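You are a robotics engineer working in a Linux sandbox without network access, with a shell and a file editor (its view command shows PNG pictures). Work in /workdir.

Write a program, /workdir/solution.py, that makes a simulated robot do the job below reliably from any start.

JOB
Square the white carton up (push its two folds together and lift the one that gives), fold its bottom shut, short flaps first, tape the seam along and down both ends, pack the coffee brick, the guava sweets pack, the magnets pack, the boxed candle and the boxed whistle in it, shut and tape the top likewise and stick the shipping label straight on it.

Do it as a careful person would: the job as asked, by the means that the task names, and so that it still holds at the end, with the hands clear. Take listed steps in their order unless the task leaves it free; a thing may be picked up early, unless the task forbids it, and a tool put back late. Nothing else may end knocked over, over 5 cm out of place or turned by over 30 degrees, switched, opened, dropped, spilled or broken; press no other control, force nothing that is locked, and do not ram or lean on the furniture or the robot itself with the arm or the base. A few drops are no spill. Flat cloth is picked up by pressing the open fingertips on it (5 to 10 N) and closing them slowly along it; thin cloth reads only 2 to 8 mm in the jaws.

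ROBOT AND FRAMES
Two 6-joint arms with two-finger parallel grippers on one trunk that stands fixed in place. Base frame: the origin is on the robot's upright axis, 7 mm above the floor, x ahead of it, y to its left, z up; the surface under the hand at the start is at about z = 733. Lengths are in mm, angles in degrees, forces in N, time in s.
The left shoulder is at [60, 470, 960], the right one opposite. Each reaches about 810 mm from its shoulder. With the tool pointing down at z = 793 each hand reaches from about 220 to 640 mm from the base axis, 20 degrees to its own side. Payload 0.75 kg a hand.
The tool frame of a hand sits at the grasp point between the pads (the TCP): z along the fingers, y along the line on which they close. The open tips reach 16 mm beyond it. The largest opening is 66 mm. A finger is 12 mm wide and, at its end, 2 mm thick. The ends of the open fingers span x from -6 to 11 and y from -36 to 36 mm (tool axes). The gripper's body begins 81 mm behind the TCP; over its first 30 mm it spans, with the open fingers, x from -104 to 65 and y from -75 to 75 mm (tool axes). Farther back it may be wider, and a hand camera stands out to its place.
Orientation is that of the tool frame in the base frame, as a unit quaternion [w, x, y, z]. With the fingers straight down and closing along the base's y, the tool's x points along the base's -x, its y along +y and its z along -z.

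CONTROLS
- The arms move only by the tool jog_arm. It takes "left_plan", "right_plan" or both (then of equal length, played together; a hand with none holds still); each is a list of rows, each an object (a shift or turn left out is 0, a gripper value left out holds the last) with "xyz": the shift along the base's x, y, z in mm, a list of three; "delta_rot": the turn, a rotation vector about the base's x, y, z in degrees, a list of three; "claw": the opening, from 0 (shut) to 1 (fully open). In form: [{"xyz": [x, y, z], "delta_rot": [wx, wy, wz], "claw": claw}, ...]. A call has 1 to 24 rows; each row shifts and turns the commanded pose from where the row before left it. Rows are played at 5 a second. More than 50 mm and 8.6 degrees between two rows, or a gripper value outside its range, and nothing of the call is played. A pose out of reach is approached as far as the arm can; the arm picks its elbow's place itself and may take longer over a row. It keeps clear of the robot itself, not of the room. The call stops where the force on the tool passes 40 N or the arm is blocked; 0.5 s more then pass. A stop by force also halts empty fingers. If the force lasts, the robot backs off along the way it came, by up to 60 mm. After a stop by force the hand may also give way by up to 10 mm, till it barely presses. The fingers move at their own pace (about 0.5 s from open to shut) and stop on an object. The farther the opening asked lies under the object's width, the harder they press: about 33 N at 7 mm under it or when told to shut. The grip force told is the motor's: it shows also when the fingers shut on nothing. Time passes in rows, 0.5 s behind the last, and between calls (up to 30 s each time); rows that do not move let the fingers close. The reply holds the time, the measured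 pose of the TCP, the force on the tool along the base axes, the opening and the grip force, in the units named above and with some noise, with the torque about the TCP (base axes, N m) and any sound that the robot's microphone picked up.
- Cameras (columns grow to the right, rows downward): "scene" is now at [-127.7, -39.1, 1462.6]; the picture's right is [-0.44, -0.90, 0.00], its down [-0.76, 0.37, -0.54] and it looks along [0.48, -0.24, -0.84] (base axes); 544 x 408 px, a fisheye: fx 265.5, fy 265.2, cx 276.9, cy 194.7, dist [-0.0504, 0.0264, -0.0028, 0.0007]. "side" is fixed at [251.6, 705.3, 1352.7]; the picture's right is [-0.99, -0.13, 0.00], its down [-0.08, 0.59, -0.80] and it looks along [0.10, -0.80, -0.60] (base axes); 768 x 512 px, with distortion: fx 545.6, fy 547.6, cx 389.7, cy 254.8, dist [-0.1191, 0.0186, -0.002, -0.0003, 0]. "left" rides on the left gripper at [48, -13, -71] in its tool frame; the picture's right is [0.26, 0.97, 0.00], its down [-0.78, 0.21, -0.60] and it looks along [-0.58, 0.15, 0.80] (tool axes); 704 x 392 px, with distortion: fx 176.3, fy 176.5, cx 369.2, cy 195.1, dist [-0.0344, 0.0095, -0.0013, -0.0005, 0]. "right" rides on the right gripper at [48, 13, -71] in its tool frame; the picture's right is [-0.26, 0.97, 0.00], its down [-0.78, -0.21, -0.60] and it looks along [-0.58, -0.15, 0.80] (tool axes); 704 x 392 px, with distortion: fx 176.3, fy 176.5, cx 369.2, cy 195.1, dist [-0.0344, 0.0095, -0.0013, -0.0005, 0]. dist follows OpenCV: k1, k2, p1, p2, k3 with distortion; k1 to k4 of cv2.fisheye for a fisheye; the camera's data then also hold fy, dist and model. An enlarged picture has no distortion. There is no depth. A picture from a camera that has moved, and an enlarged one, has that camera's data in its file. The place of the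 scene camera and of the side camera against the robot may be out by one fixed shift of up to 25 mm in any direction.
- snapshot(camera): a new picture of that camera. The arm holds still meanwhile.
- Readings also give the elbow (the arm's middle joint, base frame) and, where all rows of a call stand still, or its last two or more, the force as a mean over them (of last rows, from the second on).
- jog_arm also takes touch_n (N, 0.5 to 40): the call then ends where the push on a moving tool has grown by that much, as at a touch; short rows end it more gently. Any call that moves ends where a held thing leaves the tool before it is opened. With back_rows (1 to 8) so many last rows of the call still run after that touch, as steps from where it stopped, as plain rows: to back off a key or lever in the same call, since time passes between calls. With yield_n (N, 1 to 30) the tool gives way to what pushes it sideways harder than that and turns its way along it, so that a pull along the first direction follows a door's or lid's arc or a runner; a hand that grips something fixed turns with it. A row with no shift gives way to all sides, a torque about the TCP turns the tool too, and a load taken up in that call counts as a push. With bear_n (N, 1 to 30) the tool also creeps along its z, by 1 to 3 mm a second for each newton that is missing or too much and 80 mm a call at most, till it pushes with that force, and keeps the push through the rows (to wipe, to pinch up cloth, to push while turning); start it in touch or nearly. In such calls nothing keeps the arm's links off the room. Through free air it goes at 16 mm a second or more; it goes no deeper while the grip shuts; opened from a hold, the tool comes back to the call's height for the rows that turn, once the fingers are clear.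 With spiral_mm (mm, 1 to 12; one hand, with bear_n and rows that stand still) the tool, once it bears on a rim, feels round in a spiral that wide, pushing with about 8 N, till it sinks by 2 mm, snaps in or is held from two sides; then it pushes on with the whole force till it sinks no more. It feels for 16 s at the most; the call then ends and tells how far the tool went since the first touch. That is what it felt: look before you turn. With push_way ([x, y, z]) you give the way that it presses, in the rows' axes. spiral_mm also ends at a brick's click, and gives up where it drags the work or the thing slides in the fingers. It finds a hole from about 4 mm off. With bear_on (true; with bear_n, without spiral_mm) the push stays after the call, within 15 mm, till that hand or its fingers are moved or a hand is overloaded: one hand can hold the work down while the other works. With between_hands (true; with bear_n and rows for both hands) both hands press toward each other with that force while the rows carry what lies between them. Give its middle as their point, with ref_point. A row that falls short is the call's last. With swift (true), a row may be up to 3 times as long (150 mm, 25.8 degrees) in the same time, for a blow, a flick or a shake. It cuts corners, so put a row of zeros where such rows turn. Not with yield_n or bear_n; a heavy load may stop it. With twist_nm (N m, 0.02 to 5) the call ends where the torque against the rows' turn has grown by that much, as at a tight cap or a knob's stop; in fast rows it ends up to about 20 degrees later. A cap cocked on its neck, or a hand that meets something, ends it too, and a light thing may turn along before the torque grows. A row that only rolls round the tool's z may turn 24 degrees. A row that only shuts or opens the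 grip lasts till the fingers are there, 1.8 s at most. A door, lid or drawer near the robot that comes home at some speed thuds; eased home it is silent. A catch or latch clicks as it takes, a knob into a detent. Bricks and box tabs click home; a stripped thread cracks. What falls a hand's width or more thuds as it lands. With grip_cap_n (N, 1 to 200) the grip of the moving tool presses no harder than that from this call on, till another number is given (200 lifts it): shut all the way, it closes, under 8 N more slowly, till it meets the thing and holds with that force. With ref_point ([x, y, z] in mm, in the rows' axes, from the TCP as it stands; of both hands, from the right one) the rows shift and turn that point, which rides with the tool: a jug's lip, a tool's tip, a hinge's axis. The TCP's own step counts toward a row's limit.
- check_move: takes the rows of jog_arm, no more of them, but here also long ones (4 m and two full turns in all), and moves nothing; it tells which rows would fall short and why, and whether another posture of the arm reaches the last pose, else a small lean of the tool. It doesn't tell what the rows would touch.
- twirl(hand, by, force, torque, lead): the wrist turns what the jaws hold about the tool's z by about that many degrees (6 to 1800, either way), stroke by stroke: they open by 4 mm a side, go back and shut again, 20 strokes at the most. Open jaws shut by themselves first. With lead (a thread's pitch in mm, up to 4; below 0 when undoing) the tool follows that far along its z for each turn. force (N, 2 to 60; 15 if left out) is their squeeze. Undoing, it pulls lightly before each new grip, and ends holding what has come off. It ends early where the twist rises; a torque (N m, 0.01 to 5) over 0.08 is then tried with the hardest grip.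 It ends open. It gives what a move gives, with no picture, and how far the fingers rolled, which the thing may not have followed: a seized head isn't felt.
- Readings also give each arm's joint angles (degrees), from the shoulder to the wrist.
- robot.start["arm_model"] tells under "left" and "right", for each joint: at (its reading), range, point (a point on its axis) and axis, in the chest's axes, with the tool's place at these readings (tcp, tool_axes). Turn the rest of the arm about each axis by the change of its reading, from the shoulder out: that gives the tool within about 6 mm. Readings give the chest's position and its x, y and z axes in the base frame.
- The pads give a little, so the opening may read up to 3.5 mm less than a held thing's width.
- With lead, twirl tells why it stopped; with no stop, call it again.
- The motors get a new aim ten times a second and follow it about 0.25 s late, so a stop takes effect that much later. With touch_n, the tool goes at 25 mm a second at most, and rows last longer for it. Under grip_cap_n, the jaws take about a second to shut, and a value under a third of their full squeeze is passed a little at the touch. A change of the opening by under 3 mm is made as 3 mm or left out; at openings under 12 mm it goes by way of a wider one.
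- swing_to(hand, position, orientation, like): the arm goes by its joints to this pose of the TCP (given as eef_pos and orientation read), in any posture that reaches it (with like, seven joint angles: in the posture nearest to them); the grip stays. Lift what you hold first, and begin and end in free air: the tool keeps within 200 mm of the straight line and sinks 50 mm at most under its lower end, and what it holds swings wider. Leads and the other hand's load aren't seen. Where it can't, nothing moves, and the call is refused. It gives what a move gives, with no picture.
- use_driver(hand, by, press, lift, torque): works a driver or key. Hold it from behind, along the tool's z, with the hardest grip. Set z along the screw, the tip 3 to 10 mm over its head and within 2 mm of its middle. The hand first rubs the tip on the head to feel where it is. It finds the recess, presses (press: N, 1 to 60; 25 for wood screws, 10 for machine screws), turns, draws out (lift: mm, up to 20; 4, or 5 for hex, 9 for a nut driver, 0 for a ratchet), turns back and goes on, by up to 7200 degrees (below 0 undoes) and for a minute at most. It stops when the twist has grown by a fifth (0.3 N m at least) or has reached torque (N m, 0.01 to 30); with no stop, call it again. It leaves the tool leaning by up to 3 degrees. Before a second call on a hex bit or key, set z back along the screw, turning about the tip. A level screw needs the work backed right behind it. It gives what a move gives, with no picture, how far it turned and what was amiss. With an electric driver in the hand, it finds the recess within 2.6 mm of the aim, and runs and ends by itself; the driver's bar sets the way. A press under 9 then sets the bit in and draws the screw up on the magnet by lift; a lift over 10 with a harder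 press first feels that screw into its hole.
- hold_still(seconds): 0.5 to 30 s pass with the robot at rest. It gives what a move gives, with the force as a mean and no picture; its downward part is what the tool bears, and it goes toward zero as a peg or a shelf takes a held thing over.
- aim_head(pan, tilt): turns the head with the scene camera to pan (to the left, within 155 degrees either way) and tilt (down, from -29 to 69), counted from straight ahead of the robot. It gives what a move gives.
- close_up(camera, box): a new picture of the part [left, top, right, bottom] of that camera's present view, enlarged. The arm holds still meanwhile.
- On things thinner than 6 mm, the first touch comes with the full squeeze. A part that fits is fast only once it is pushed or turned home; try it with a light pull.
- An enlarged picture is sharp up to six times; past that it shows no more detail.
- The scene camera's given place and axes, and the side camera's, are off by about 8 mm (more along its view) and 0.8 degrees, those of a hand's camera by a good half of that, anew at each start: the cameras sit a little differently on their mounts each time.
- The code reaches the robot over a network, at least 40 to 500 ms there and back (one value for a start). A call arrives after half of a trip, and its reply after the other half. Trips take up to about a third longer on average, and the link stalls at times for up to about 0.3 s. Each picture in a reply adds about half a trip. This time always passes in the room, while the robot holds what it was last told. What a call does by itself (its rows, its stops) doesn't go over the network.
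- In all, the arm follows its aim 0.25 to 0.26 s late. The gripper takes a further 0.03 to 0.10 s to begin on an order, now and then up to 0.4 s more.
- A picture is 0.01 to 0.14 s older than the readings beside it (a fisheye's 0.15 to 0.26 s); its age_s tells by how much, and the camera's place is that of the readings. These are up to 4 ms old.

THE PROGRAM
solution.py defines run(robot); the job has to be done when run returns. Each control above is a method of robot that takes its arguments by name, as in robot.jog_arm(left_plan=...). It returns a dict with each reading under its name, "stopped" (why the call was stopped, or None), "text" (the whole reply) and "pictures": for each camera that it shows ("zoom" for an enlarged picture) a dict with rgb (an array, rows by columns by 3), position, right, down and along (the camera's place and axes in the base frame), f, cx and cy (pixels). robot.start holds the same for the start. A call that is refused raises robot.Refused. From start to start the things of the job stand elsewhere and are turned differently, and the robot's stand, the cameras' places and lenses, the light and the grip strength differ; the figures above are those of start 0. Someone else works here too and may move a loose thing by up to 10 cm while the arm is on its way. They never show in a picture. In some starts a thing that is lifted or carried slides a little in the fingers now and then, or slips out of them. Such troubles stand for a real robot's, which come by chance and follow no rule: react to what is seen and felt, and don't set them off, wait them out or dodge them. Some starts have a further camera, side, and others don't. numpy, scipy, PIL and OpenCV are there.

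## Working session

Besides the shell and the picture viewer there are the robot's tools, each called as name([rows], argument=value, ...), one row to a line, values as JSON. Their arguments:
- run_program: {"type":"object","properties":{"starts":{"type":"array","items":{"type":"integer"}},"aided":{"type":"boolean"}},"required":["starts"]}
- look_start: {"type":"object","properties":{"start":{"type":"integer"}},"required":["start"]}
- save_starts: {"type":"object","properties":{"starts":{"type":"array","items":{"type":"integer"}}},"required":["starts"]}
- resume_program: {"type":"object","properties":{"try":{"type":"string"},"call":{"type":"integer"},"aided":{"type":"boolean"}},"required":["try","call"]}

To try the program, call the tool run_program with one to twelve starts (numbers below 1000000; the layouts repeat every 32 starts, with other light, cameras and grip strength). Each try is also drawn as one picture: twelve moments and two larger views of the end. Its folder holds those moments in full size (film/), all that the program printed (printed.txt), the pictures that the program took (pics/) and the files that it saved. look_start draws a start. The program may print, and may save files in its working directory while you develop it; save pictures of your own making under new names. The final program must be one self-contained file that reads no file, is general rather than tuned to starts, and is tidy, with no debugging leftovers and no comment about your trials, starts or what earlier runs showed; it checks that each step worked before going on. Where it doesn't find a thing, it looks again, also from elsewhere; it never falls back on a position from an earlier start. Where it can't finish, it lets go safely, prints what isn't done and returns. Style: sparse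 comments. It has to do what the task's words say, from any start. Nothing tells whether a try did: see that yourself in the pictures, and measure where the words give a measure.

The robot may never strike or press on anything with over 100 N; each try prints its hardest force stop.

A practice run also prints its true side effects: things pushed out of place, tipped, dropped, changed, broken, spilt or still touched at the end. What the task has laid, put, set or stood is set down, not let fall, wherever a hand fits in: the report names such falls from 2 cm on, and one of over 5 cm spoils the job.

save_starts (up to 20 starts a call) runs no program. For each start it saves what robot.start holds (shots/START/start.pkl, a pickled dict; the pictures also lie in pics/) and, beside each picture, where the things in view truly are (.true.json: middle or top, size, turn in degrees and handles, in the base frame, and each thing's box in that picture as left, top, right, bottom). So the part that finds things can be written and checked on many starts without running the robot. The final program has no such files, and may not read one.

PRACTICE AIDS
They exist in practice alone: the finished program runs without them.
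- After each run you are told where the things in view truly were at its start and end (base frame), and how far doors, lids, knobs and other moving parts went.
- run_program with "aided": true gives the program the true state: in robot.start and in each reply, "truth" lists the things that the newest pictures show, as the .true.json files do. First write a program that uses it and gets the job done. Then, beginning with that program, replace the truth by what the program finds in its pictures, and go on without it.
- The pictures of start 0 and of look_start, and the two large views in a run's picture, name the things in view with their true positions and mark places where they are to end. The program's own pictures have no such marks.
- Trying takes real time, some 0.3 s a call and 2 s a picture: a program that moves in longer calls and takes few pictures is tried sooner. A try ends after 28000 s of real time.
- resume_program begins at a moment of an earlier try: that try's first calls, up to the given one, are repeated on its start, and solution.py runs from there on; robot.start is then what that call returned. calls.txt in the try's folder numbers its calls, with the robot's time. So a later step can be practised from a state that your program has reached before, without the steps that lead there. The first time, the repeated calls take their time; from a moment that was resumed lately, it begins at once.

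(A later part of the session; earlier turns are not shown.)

```bash
cd /workdir && cat src/r_tape.py
```

```text
# ---------------------------------------------------------------- taping

GUN_BOXES = [((-88, -17, 24), (128, 24, 48)), ((66, 0, 29), (176, 128, 58))]
GUN_SPHERES = np.array([(x, -17, 29, 20) for x in range(-140, -20, 22)]
                       + [(36 + 28 * cos(a), 8 + 28 * sin(a), 29, 33) for a in range(0, 360, 60)]
                       + [(141, -52, 15, 16), (141, -52, 43, 16), (110, -40, 29, 32)])
ROLLER = vec(141, -52, 29)
ROLLER_RADIUS = 12.0
DEEP_WIDTH = 19.5  # the fingers are hollow behind their pads


def handle_grip(x, z, slant=0):
    """The tool in the gun's frame (x to the roller, z up from its side plate)."""
    return pose([x, -17, z], ry(-slant) @ rx(180)) @ pose([-3.5, 0, -6.6])


TIP_GRIP, SAGGED_GRIP, DEEP_GRIP = handle_grip(-46, 17), handle_grip(-50, 16, 47), handle_grip(-58, -10)
END_GRIP = fingertip([-120, -17, 36], np.eye(3))


def gun_spheres(*grips):
    return np.vstack([Arm.held] + [np.c_[apply(inv(grip), GUN_SPHERES[:, :3]), GUN_SPHERES[:, 3]] for grip in grips])


def hold_gun(arm, *grips):
    arm.held = gun_spheres(*grips)
    arm.load = (4, apply(inv(grips[0]), [20, -5, 25])) if grips else None


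def way_to_handle(job, grip, height):
    """Joints high over a grip, and the poses from there down: ahead of the platform, as the gun needs it, and straight."""
    edge = apply(job.platform[0], job.platform[1] / 2)
    ahead = max(0, edge[0] + 135 - grip[0, 3])

    def way(lean):
        stations = (1.7, ahead, height), (1.2, ahead, 60), (1, ahead, 0), (1, 0, 0), (1.2, 0, 60)
        return [shifted(grip @ pose(R=rx(lean * k)), vec(x, 0, z)) for k, x, z in stations]

    (lean,), q = easiest(job.body.right, way, [(12, -12, 18, -18)], [], 50, enough=4)
    return q, *way(lean)


def gun_distance(job, T):
    return norm(offset(T, job.gun_home) * [1, 1, 1, 2, 2, 2]) + 10 * acos(T[2, 2])


def gun_rests(job):
    """Free places for the tape gun that are nearer to how it lay at first than it is now, the nearest first."""
    corners, boxes = np.vstack([solid.pieces[:, 0] for solid in GUN_SOLIDS]), job.room("tape gun")[1:]
    spots = [job.gun_home[:2, 3], job.gun[:2, 3], *itertools.product(range(360, 600, 70), range(-500, 100, 90))]
    turns = [job.gun_home[:3, :3] @ rz(turn) @ rx(roll) for turn in range(0, 360, 45) for roll in (0, 30, -30, 90, -90)]
    rests = [pose([*spot, job.table + 5 - (corners @ R[2]).min()], R) for spot in spots for R in turns]
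    for T in sorted(rests, key=partial(gun_distance, job)):
        centres = apply(T, GUN_SPHERES[:, :3])
        free = min(gaps(centres, GUN_SPHERES[:, 3], boxes).min(), job.inland(centres[6:]).min()) > 0
        if (free or T is rests[0]) and gun_distance(job, T) < 0.8 * gun_distance(job, job.gun):
            yield T


def right_gun(job):
    """Takes a fallen tape gun by whichever faces of its handle a hand gets at, and lays it down in a better way."""
    body, boxes = job.body, job.room("tape gun")

    def grip(x, roll, slant, turn, lean=0):
        return pose([x, -17, 29], rx(roll + lean) @ ry(slant) @ rz(turn) @ rx(180)) @ pose([-3.5, 0, 0])

    def way(gun, *hold):
        T = gun @ grip(*hold)
        return [backed(T, 70), T, shifted(T, gun[:3, 0] * [50, 50, 0] + 170 * Z)]

    def plans():
        choices = (-60, -85), range(0, 360, 90), (0, -25, 25, -50, 50), (0, 180), (0, -15, 15)
        roll_box = job.gun @ pose(GUN_BOXES[1][0]), vec(*GUN_BOXES[1][1])
        lifts = sorted(((np.abs(hold) @ [0.05, 0, 0.1, 0, 0.2] - min(score, 6), arm, hold, q) for arm in body.arms
                        for score, hold, q in ranked(arm, partial(way, job.gun), choices, boxes + [roll_box], 56) if score > -3), key=lambda lift: lift[0])
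        for rest in gun_rests(job):
            for _, arm, hold, q in lifts[:40]:
                if any(score > -3 and q[4] * there[4] > 0 for score, _, there in ranked(arm, partial(way, rest, *hold[:4]), [], boxes, 44)):
                    yield rest, arm, hold, q
        raise Failed("no hand gets at the fallen tape gun")

    rest, arm, hold, q = next(plans())
    log("plan gun", arm.name, hold, ii(offset(job.gun_home, job.gun)), ii(offset(job.gun_home, rest)))
    job.park(body.other(arm))
    job.fly((arm, q, 56))
    before, at, over = way(job.see_gun(arm), *hold)
    body.line(arm, before, backed(at, 35), step=15)
    body.settle(arm)
    body.line(arm, at, step=6, learn=False)
    body.grip(arm, 0, grip_cap_n=200)
    if not 15 < arm.width < 40:
        raise Failed("the tape gun's handle is not in the fingers")
    T, job.gun = grip(*hold[:4]), None
    arm.held = gun_spheres(T, T @ pose(R=ry(-47 * cos(hold[1] + hold[3]))))
    body.line(arm, over, step=10, learn=False)
    before, at, over = way(rest, *hold[:4])
    job.fly((arm, [over, at, before], None))
    body.line(arm, at, step=7, learn=False)
    body.play(Stroke(arm, [arm.aim] * 8, np.linspace(arm.width - 4, 46, 8)), learn=False)
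    arm.held, job.gun = Arm.held, rest
    body.line(arm, before)


def ready_gun(job, within):
    for _ in range(5):
        if gun_distance(job, job.see_gun(anywhere=True)) < within:
            return
        right_gun(job)
    raise Failed("the tape gun does not lie where it was")


def pick_gun(job):
    body, right = job.body, job.body.right
    left_at = job.gun
    if left_at is not None and gun_distance(job, left_at) < 35:  # it belongs where someone else may have put it since
        job.gun_home = job.see_gun(anywhere=True) @ inv(left_at) @ job.gun_home
    ready_gun(job, 70)
    right.bends = (-1,)
    job.fly((right, way_to_handle(job, job.gun @ TIP_GRIP, 230)[0], 50))
    _, high, low, clear, grip, over = way_to_handle(job, job.see_gun(right) @ TIP_GRIP, 230)
    body.line(right, over)
    body.line(right, shifted(grip, 12 * Z), step=12)
    body.settle(right)
    body.grip(right, 32)
    body.line(right, grip, step=5, learn=False)
    body.grip(right, 0, grip_cap_n=200)
    if not 17 < right.width < 36:
        raise Failed("the tape gun's handle is not in the fingers")
    hold_gun(right, SAGGED_GRIP)
    body.line(right, clear, low, high, step=12)


def pass_gun(job):
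    """The fingertips alone let the gun twist, so the left hand holds it while the right takes it deeper."""
    body, (left, right) = job.body, job.body.arms
    gun = pose([290, job.carton[1, 3] + 275, 1110], pointing(97, 0)) @ inv(DEEP_GRIP)
    job.fly((left, [backed(gun @ END_GRIP, 110), gun @ END_GRIP], OPENING), (right, [gun @ TIP_GRIP @ pose(R=ry(-11))], None))
    body.grip(right, 0, grip_cap_n=13)
    body.grip(right, 0, grip_cap_n=200)
    hold_gun(right, TIP_GRIP)
    body.line(right, gun @ TIP_GRIP)
    body.settle(left, right)
    gun = right.pose @ inv(job.see_held_gun(right, TIP_GRIP, (0, 20, 40)))
    body.line(left, backed(gun @ END_GRIP, 45), gun @ END_GRIP, step=15)
    body.settle(left)
    body.grip(left, 0, grip_cap_n=200)
    if not 17 < left.width < 28:
        raise Failed("the left hand did not get the tape gun")
    hold_gun(left, END_GRIP)
    hold_gun(right)
    body.play(Stroke(left, [left.aim] * 3), Stroke(right, [right.aim] * 3, 55))


def take_gun_deep(job):
    body, (left, right) = job.body, job.body.arms
    for further in (0, 4, 8):
        gun = left.pose @ inv(job.see_held_gun(left, END_GRIP))
        way = [gun @ handle_grip(-67 - further, z) for z in (90, 10, -10)]  # past a post on the gun's side plate
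        if norm(offset(right.pose, way[1])) > 60:
            job.fly((right, way, 50))
        body.line(right, *way[1:], step=8, width=42)
        body.settle(right, within=2.5, tries=2)
        body.grip(right, 28)
        body.line(right, gun @ DEEP_GRIP, step=5, learn=False)
        body.grip(right, 0, grip_cap_n=200)
        log("deep", right.width, ii(right.force))
        if 13 < right.width < DEEP_WIDTH:
            break
        body.grip(right, 42)
    else:
        raise Failed("the right hand did not get the tape gun back")
    hold_gun(left)
    hold_gun(right, DEEP_GRIP)
    body.play(Stroke(left, [left.aim] * 3, OPENING), Stroke(right, [right.aim] * 3))
    body.line(left, backed(left.target, 80))


def press_seam(job):
    """The open left hand comes down astride the seam and holds both long flaps shut."""
    body, left = job.body, job.body.left

    def at(z):
        between_edges = FLAP / 2 * (sin(job.upper[3]) - sin(job.upper[1]))
        return job.lid @ fingertip([60, between_edges * (z > 0), z], pointing(180, 58))

    job.fly((left, [at(95), at(0)], OPENING))
    job.see_carton()
    body.line(left, at(80))
    body.settle(left)
    body.line(left, at(25), step=8, learn=False)
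    body.line(left, at(0), step=6, push=pushing(-12 * Z))
    job.upper[:] = 90
    away = (job.places["work"] - place_of(job.carton)) * [1, 1, 0]
    if norm(away) > 25:
        start = left.pose
        body.line(left, shifted(left.target, away), step=6, push=pushing(4 * unit(away) - 12 * Z))
        job.carton = shifted(job.carton, (left.pose - start)[:3, 3])
    job.see_carton(left, by=fit_flaps)
    if job.upper.min() < 75:
        raise Failed("a flap stands open beside the hand")


def lay_tape(job):
    body, (left, right) = job.body, job.body.arms
    lid, grip, wall = moved_to(job.lid, job.places["work"]), DEEP_GRIP, HALF_LENGTH + BOARD / 2 + ROLLER_RADIUS

    def at(x, z, lean):
        return lid @ pose([x, 0, z], ry(lean) @ axes(Y, -X)) @ pose(-ROLLER) @ grip

    def roll(*places, push=None, step=4):
        push = push and pushing(lid[:3, :3] @ vec(push[0], 0, push[1]), apply(inv(grip), ROLLER))
        heard = body.line(right, *[at(*place) for place in places], step=step, push=push, learn=False)
        trace_gun(job, grip)
        return heard

    def corner(head, pitch, turn, z=0):
        return job.lid @ fingertip([100, -62, z], pointing(head, pitch, turn))

    def sight():
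        body.settle(right, tries=3)
        with suppress(Failed):
            return job.see_held_gun(right, grip)
        return grip

    course = [(-wall - 50, 90, -15), (-wall - 15, -55, -20), (-wall, 25, 0), (100, 12, 10), (wall + 6, 16, 50), (wall, -40, 50)]
    job.fly((right, [at(*place) for place in course], None))
    press_seam(job)
    lid = job.lid
    if right.track(through([right.target] + [at(*place) for place in course])) is None:
        raise Failed("the tape gun does not reach along the seam")
    roll((-wall - 35, 40, -20), (-wall - 25, -55, -20), step=15)
    grip = sight()
    for force in (6, 9, 12):
        roll((-wall - 2, -55, -20))
        if "rip" in roll((-wall + 8, -55, -20), (-wall + 8, -8, -20), push=(force, 0)):
            break
        roll((-wall - 20, -8, -20), (-wall - 20, -55, -20), step=8)
    else:
        raise Failed("the tape does not stick to the carton")
    roll((-wall - 4, 0, -20), (-wall - 2, 28, -10), (-106, 26, 5), step=6)
    grip = sight()
    roll((-106, 12, 5), step=3)
    roll((-106, 12, 5), (-106, 12, 5), (-35, 12, 5), push=(0, -7), step=5)
    body.line(left, shifted(left.target, lid[:3, :3] @ vec(40, 0, 50)))
    sweep = right.track(through([right.target] + [at(*place) for place in course[3:]], 40, 14))
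    choice, q = easiest(left, lambda *c: [corner(*c, 30), corner(*c)], [(100, 115, 130, 145), (20, 35), (-40, 0)],
                        job.room("carton"), 0, [arm_spheres(right, q, 20) for q in sweep],
                        carton_boxes(job.carton, job.upper, job.lower))
    job.fly((left, q, 0))
    body.line(left, corner(*choice), step=6, learn=False)
    body.play(stroke(left, [corner(*choice)] * 2, push=pushing(-12 * Z)))
    roll((100, 12, 10), (120, 12, 20), push=(0, -7), step=7)
    lid = lid @ pose(-5 * Y)  # on this wall the gun twists toward the robot
    roll((120, 22, 20), (wall + 10, 22, 50), (wall + 6, -12, 50), step=6)
    heard, x = "", wall
    while heard.count("rip") < 2 and "snap" not in heard and x > wall - 20:  # no harder than it takes, or the gun twists off the seam
        rips = heard.count("rip")
        heard += roll((x, -12, 50), (x, -18 - 24 * rips, 50), push=(-4, 0), step=3)
        x -= 3 if heard.count("rip") == rips else 2
    for lean, force in (50, 3), (38, 4), (28, 5), (28, 9), (18, 9):
        if "snap" not in heard:
            heard += roll((x, -42, lean), push=(-force, 0))
    roll((wall + 25, -42, 30), (wall + 25, 70, 10), step=10)
    body.line(left, corner(*choice, 40))


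def return_gun(job):
    body, right = job.body, job.body.right
    if body.left.load:
        take_gun_deep(job)
    if not right.load:
        return
    grip = job.gun_home @ DEEP_GRIP
    q, high, low, clear, down, over = way_to_handle(job, shifted(grip, (job.table + TIP + 4 - grip[2, 3]) * Z), 200)
    hold_gun(right, DEEP_GRIP, handle_grip(-58, -10, 30) if right.width < DEEP_WIDTH else SAGGED_GRIP)
    job.fly((right, q, None))
    body.line(right, low, shifted(clear, 20 * Z), step=9)
    hold_gun(right)
    job.gun = job.gun_home
    body.line(right, clear, down, step=4, learn=False)
    body.play(Stroke(right, [right.aim] * 8, np.r_[np.linspace(16, 28, 5), 36, 44, 44]), learn=False)
    body.line(right, over, high)
    right.bends = Arm.bends
    job.see_gun(anywhere=True)


def face_ends(job):
    def facing(arm, roll, aside):
        return [job.lid @ pose(HALF_LENGTH * arm.side * X, rz(aside)) @ pose([108 * arm.side, 0, 80], pointing(90 + 90 * arm.side, 50, roll))]

    choices = (0, 90, 180, -90), (0, 25, -25)
    job.fly(*[(a, easiest(a, partial(facing, a), choices, job.room(), OPENING)[1], OPENING) for a in job.body.arms])


def seam_is_taped(job):
    """Even where it glares, tape is browner than the board beside it."""
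    job.see_carton()
    pictures = [job.look(camera, "tape", apply(job.lid, box_corners([290, 130, 120]))) for camera in CAMERAS]
    stretches = [((x, 0, 1), (x + 38, 0, 1)) for x in range(-114, 114, 38)]
    stretches += [((x, 0, z), (x, 0, z - 18)) for x in (-HALF_LENGTH - 4, HALF_LENGTH + 4) for z in (-12, -32)]

    def contrast(picture, stretch):
        points = apply(job.lid, np.linspace(*stretch, 6)[:, None] + np.outer([-10, 10, -44, 44], Y))
        red, _, blue = np.float32(picture.sample(points)).T
        brown = np.median((red - blue) / (red + blue + 20), 1)
        return (brown[:2].mean() - brown[2:].mean()) * (picture.hidden(points).mean() < 0.3)

    trace_tape(job, pictures, [[contrast(picture, stretch) for stretch in stretches] for picture in pictures])
    return all(max(contrast(picture, stretch) for picture in pictures) > 0.06 for stretch in stretches)
```

```bash
cd /workdir && cat src/u_main.py
```

```text
# ---------------------------------------------------------------- the job


def survey(job):
    job.survey()
    choose_places(job)


def open_carton(job):
    if lying(job.carton) and (abs(job.skew) > 12 or max(job.upper[0], job.lower[0]) < 20):
        bring(job, slide_carton, job.places["squaring"], 16)
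        square_up(job)


def stand_up(job):
    open_carton(job)
    if lying(job.carton):
        lift_carton(job, job.places["work"])


def shut_flaps(job):
    work = job.places["work"]
    if job.lower.any() and job.upper.max() < 15:
        bring(job, drag_open_carton, work, 14)
    if job.upper.min() < CREASED:
        return_gun(job)
        bring(job, lift_carton, work, 32)
        fold_flaps(job)
    if distance_from(job.carton, work) > 45:
        return_gun(job)
        bring(job, slide_carton, work, 22)


def tape_seam(job):
    left, right = job.body.arms
    if not job.tape_laid:
        shut_flaps(job)
        if not job.gun_held:
            pick_gun(job)
        if right.load and right.width > DEEP_WIDTH:
            pass_gun(job)
        if left.load:
            take_gun_deep(job)
        lay_tape(job)
        job.tape_laid = True
    return_gun(job)
    face_ends(job)
    taped, job.tape_laid = seam_is_taped(job), False
    if not taped:
        raise Failed("the tape does not cover the seam and both ends")


def fill(job):
    """What only the right hand reaches is packed with the carton on that side."""
    for place in "packing", "work", "packing":
        bring(job, drag_open_carton, job.places[place], 35)
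        for _ in range(15):
            if not job.things:
                return
            if not pack_one(job):
                break
    raise Failed(f"no hand can take the {next(iter(job.things))} to the carton")


def stick_label(job):
    if job.label_grip is None:
        take_label(job)
    if not job.label_laid:
        lay_label(job)
    press_label(job)
    job.park()
    if abs(heading(job.see_stuck_label()[:3, 0])) > 12:
        raise Failed("the label is not straight")


def tidy_up(job):
    return_gun(job)
    ready_gun(job, 35)
    job.park()


STEPS = {"find the things": survey, "make room": make_room, "square the carton up": open_carton, "stand it up": stand_up,
         "fold its bottom shut": shut_flaps, "tape its bottom": tape_seam, "turn it over": turn_over, "pack it": fill,
         "fold its top shut": shut_flaps, "tape its top": tape_seam, "stick the label on": stick_label, "put the tape gun back": tidy_up}


def let_go(job):
    """Frees the hands that hold nothing aloft, and backs them off."""
    body = job.body
    body.call("hold_still", seconds=1)
    for arm in body.arms:
        if arm.opening > 0 or arm.width < 6 and (arm.load or job.label_grip is None):
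            arm.held, arm.load, arm.bends = Arm.held, None, Arm.bends
        if not len(arm.held) and joint_distance(arm.aim, PARKED) > 10:
            body.grip(arm, 55 if 1 < arm.width < 6 else min(arm.width + 12, OPENING))
            any(succeeds(partial(body.line, arm, T, step=12)) for T in (backed(arm.target, 60), shifted(arm.target, 60 * Z)))


def recover(job):
    let_go(job)
    with suppress(Failed):
        job.see_carton(by=fit_flaps)
    if job.carried and len(job.carried[1].held):
        put(job, *job.carried, job.things[job.carried[0]][0], 70)
    job.carried = None
    job.park()
    job.look_round()


def attempt(job, step, tries=6):
    for k in range(tries):
        try:
            if k:
                recover(job)
            return step(job)
        except Failed as trouble:
            log("TROUBLE", trouble, where(trouble))
            if k == tries - 1:
                raise trouble


def give_up(job):
    for action in (recover, return_gun, let_go, Job.park):
        succeeds(partial(action, job))


def run(robot):
    job, to_do = None, list(STEPS)
    try:
        body = Body(robot)
        job = Job(body, calibrate(body))
        while to_do:
            attempt(job, STEPS[to_do[0]])
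            del to_do[0]
    except Failed as trouble:
        if job:
            give_up(job)
        print(f"Not done: {', '.join(to_do)} ({trouble}).")
```

```bash
cd /workdir && cat src/b_arm.py
```

```text
# ---------------------------------------------------------------- arms

ELBOW = vec(59.55, 0, 300)
UPPER_ARM, FOREARM, HAND = norm(ELBOW), 300.0, 199.7
REACH = 594.0
JOINT_MIN = vec(-170, -100, 28, -171, -101, -171)
JOINT_MAX = vec(170, 67, 174, 171, 122, 171)
DEAD_BAND = vec(0.16, 0.97, 0.42, 0.12, 0.2, 0.15)
STIFFNESS = vec(2.5, 4.5, 4.0, 1.2, 1.5, 0.4)  # N m per degree
TIP = 16.0
OPENING = 66.0


class Arm:
    """Kinematics of one arm. Poses and joints are true ones; the motors read them `error` short."""

    held = np.zeros((0, 4))
    opening = OPENING
    strain = 0
    bends = (1, -1)

    def __init__(self, name, reply):
        self.name = name
        self.side = 1 if name == "left" else -1
        self.shoulder = vec(60, 470 * self.side, 960)
        self.error = np.zeros(6)
        self.mount = np.zeros(6)
        self.lean = np.zeros(6)
        self.load = None
        self.read(reply)
        self.command = self.forward(self.q + self.sag(self.q))
        self.aim = self.q

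    def read(self, reply):
        w, x, y, z = reply[self.name + "_orientation"]
        self.read_pose = pose(reply[self.name + "_eef_pos"], Rotation.from_quat([x, y, z, w]).as_matrix())
        q = np.delete(reply[self.name + "_joint angles"], 2)
        J = self.jacobian(q)[:3]
        miss = self.read_pose[:3, 3] - self.forward(q)[:3, 3]
        self.read_q = q + J.T @ np.linalg.solve(J @ J.T + np.eye(3), miss)
        self.width = reply[self.name + "_gripper_width"]
        self.force = np.array(reply[self.name + "_force"])

    @property
    def q(self):
        return self.read_q + self.error

    @property
    def pose(self):
        return self.forward(self.q)

    @property
    def target(self):
        return self.forward(self.aim)

    def chain(self, q):
        s, q = -self.side, np.transpose(q)
        waist = rz(s * q[0])
        elbow = self.shoulder + waist @ ry(q[1]) @ ELBOW
        forearm = waist @ ry(q[1] + q[2]) @ rz(s * q[3])
        wrist = elbow + FOREARM * forearm[..., 2]
        T = np.zeros(q.shape[1:] + (4, 4)) + np.eye(4)
        T[..., :3, :3] = forearm @ ry(q[4]) @ rz(s * q[5])
        T[..., :3, 3] = wrist + HAND * T[..., :3, 2]
        return waist, elbow, forearm, wrist, T

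    def forward(self, q):
        return self.chain(q)[4]

    def jacobian(self, q):
        """Shift (mm) and turn (degrees) of the tool for one degree of each joint."""
        waist, elbow, forearm, wrist, T = self.chain(q)
        s = -self.side
        about = np.array([s * Z, waist[:, 1], waist[:, 1], s * forearm[:, 2], forearm[:, 1], s * T[:3, 2]])
        levers = T[:3, 3] - np.array([self.shoulder, self.shoulder, elbow, wrist, wrist, wrist])
        return np.c_[np.radians(np.cross(about, levers)), about].T

    def joints(self, poses, bend):
        """Joints for poses with the wrist bent one way, or None if one is out of reach."""
        s, T = -self.side, np.array(poses)
        w = T[:, :3, 3] - HAND * T[:, :3, 2] - self.shoulder
        d = norm(w, axis=1)
        if d.max() > REACH:
            return None
        slope = acos(w[:, 2] / d)
        lift = acos((UPPER_ARM**2 + d * d - FOREARM**2) / (2 * UPPER_ARM * d))
        drop = acos((FOREARM**2 + d * d - UPPER_ARM**2) / (2 * FOREARM * d))
        shoulder = slope - lift - atan2(ELBOW[0], ELBOW[2])
        M = np.moveaxis(ry(-slope - drop) @ rz(-heading(w.T)) @ T[:, :3, :3], 0, 2)
        q = np.stack([s * heading(w.T), shoulder, slope + drop - shoulder, s * atan2(bend * M[1, 2], bend * M[0, 2]),
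                      bend * acos(M[2, 2]), s * atan2(bend * M[2, 1], -bend * M[2, 0])], 1)
        return q if self.allows(q) else None

    def allows(self, q):
        return np.all((q - self.error > JOINT_MIN) & (q - self.error < JOINT_MAX))

    def postures(self, T):
        """A hand that holds something keeps the bend of its wrist."""
        bends = [np.sign(self.aim[4])] if len(self.held) else self.bends
        return [q[0] for q in (self.joints([T], bend) for bend in bends) if q is not None]

    def track(self, poses, q=None):
        """Joints along a path of poses, or None where the arm cannot follow it."""
        q = self.aim if q is None else q
        path = self.joints(poses, np.sign(q[4]))
        if path is None or np.abs(np.diff(path, axis=0, prepend=[q])).max() > 40 or np.abs(path[:, 4]).min() < 6:
            return None
        return path

    def sag(self, q):
        """How far the joints have to be sent on to bear the arm's own weight."""
        waist, elbow, _, wrist, T = self.chain(q)
        out = np.diff([self.shoulder, elbow, wrist, T[:3, 3]], axis=0) @ waist[:, 0] / 300
        lift = self.jacobian(q)[2]
        return vec(0, out @ [-0.9, -0.8, -0.15], out @ [0, -0.35, -0.2], 0.125 * lift[3], 0.065 * lift[4],
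                   -0.25 * self.side * T[2, 1])

    def give(self, q, force, point=(0, 0, 0)):
        """How far the joints yield to a force that acts at a point of the tool."""
        lever = self.forward(q)[:3, :3] @ point
        J = self.jacobian(q)
        return (np.degrees(J[:3]).T @ force + J[3:].T @ np.cross(lever, force)) / 1000 / STIFFNESS

    def order(self, q, push):
        """The pose to command so that the joints come to q in spite of friction, load and push."""
        strain = np.zeros(6)
        if self.load is not None:
            strain += self.give(q, self.load[0] * Z, self.load[1])
        if push is not None:
            strain += self.give(q, push[:3], push[3:])
        self.lean = np.clip(self.lean + (q + strain - self.aim - self.strain) / (0.1 if push is None else 0.2), -1, 1)
        self.aim, self.strain = q, strain
        return self.forward(q - self.error + self.sag(q) + strain + DEAD_BAND * self.lean)

    def learn(self, gain=0.7):
        """A miss in free air tells that the robot's commanded pose is not quite where it is taken to be."""
        self.command = nudged(self.command, gain * offset(self.target, self.pose))


class Stroke:
    """Joints for each row of a move, with the opening (mm) and the push (force, tool point) to go with them."""

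    def __init__(self, arm, joints, width=None, push=None):
        if joints is None:
            raise Failed(f"the {arm.name} arm does not reach")
        self.arm, self.joints = arm, list(joints)
        self.widths = None if width is None else np.broadcast_to(width, len(self.joints))
        self.pushes = None if push is None else np.broadcast_to(push, (len(self.joints), 6))

    def order(self, i):
        i = min(i, len(self.joints) - 1)
        T = self.arm.order(self.joints[i], None if self.pushes is None else self.pushes[i])
        return T, None if self.widths is None else self.widths[i]


def stroke(arm, poses, width=None, push=None):
    return Stroke(arm, arm.track(poses), width, push)


def pushing(force, point=(0, 0, TIP)):
    return np.r_[force, point]


class Body:
    """The robot with its two arms and its cameras."""

    def __init__(self, robot):
        self.robot = robot
        self.left, self.right = self.arms = Arm("left", robot.start), Arm("right", robot.start)
        self.head_error, self.balance = np.zeros(6), {}
        self.views = {name: Picture(data) for name, data in robot.start["pictures"].items()}
        self.on_tool = {arm.name: inv(arm.read_pose) @ self.views[arm.name].pose for arm in self.arms}

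    def other(self, arm):
        return self.right if arm is self.left else self.left

    def call(self, control, **arguments):
        reply = getattr(self.robot, control)(**arguments)
        if "left_eef_pos" in reply:
            for arm in self.arms:
                arm.read(reply)
        return reply

    def move(self, control, arms, **arguments):
        try:
            reply = self.call(control, **arguments)
            trouble = reply["stopped"] or "out of reach" * ("out of reach" in reply["text"])
        except self.robot.Refused as refusal:
            trouble = f"refused: {refusal}"
        if trouble:
            for arm in arms:
                arm.command, arm.aim = arm.read_pose, arm.q
            raise Failed(f"a move was {trouble}")
        return reply

    def play(self, *strokes, learn=True, **options):
        """Plays strokes together and returns the sounds heard."""
        orders, heard = [], ""
        last = [s.arm.command for s in strokes]
        for i in range(max(len(s.joints) for s in strokes)):
            goals = [s.order(i) for s in strokes]
            steps = [offset(A, B) for A, (B, _) in zip(last, goals)]
            n = int(max(max(norm(d[:3]) / 48, norm(d[3:]) / 8.4) for d in steps)) + 1
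            orders += [[(nudged(A, d * (k + 1) / n), w) for A, d, (_, w) in zip(last, steps, goals)] for k in range(n)]
            last = [B for B, _ in goals]
        orders.append(orders[-1])
        for first in range(0, len(orders), 24):
            plans = {s.arm.name + "_plan": [self.row(s.arm, *both[k]) for both in orders[first:first + 24]]
                     for k, s in enumerate(strokes)}
            reply = self.move("jog_arm", [s.arm for s in strokes], **plans, **options)
            heard += "".join(line for line in reply["text"].splitlines() if line.startswith("heard"))
        for s in strokes:
            if learn and s.pushes is None:
                s.arm.learn()
        return heard

    @staticmethod
    def row(arm, T, width):
        d = offset(arm.command, T)
        arm.command = T
        row = {"xyz": d[:3].tolist(), "delta_rot": d[3:].tolist()}
        if width is not None:
            arm.opening = width
            row["claw"] = float(np.clip(width / OPENING, 0, 1))
        return row

    def swing(self, arm, q):
        """Takes the wrist through its straight position, which rows cannot do."""
        T = arm.command = arm.order(q, None)
        x, y, z, w = Rotation.from_matrix(T[:3, :3]).as_quat()
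        self.move("swing_to", [arm], hand=arm.name, position=T[:3, 3].tolist(), orientation=[w, x, y, z],
                  like=np.insert(q - arm.error, 2, 0).tolist())

    def settle(self, *arms, within=1.5, tries=4):
        for _ in range(tries):
            off = [a for a in arms if norm(offset(a.pose, a.target) * [1, 1, 1, 2, 2, 2]) > within]
            if not off:
                break
            self.play(*[Stroke(a, [a.aim]) for a in off])

    def touch_down(self, *arms):
        """Lowers hands that are just over something until they rest on it."""
        def resistance(arm):
            return vec(arm.force[2], (arm.pose - arm.target)[2, 3])

        limits = {a: resistance(a) + [7, 3.5] for a in arms}
        for _ in range(9):
            moving = [a for a in arms if np.all(resistance(a) < limits[a])]
            if not moving:
                break
            self.lines(*[(a, shifted(a.target, -2 * Z)) for a in moving], learn=False)

    def line(self, arm, *poses, step=25.0, turn=5.0, width=None, push=None, **options):
        return self.play(stroke(arm, through([arm.target, *poses], step, turn), width, push), **options)

    def lines(self, *goals, step=25.0, **options):
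        return self.play(*[stroke(arm, between(arm.target, T, step)) for arm, T in goals], **options)

    def grip(self, arm, width, **options):
        arm.opening = width
        rows = [{"claw": float(np.clip(width / OPENING, 0, 1))}] * 3
        self.call("jog_arm", **{arm.name + "_plan": rows}, **options)

    def placed(self, camera, picture):
        """Puts a picture's camera where it truly is."""
        if camera == "scene":
            picture.pose = nudged(picture.read_pose, self.head_error)
        else:
            arm = getattr(self, camera)
            picture.read_q = arm.read_q
            picture.pose = arm.pose @ nudged(self.on_tool[camera], arm.mount)
        return picture

    def snapshot(self, camera):
        self.views[camera] = Picture(self.call("snapshot", camera=camera)["pictures"][camera])
        return self.placed(camera, self.views[camera].copy())

    def close_up(self, camera, points):
        """An enlarged picture that holds these points."""
        view = self.placed(camera, self.views[camera].copy())
        size = vec(*view.rgb.shape[1::-1])
        uv = np.clip(view.project(points), 0, size)
        half = np.maximum(np.ptp(uv, axis=0) / 2, size / 12)
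        middle = np.clip((uv.min(0) + uv.max(0)) / 2, half, size - half)
        box = [int(v) for v in np.r_[middle - half, middle + half]]
        return self.placed(camera, Picture(self.call("close_up", camera=camera, box=box)["pictures"]["zoom"]))
```

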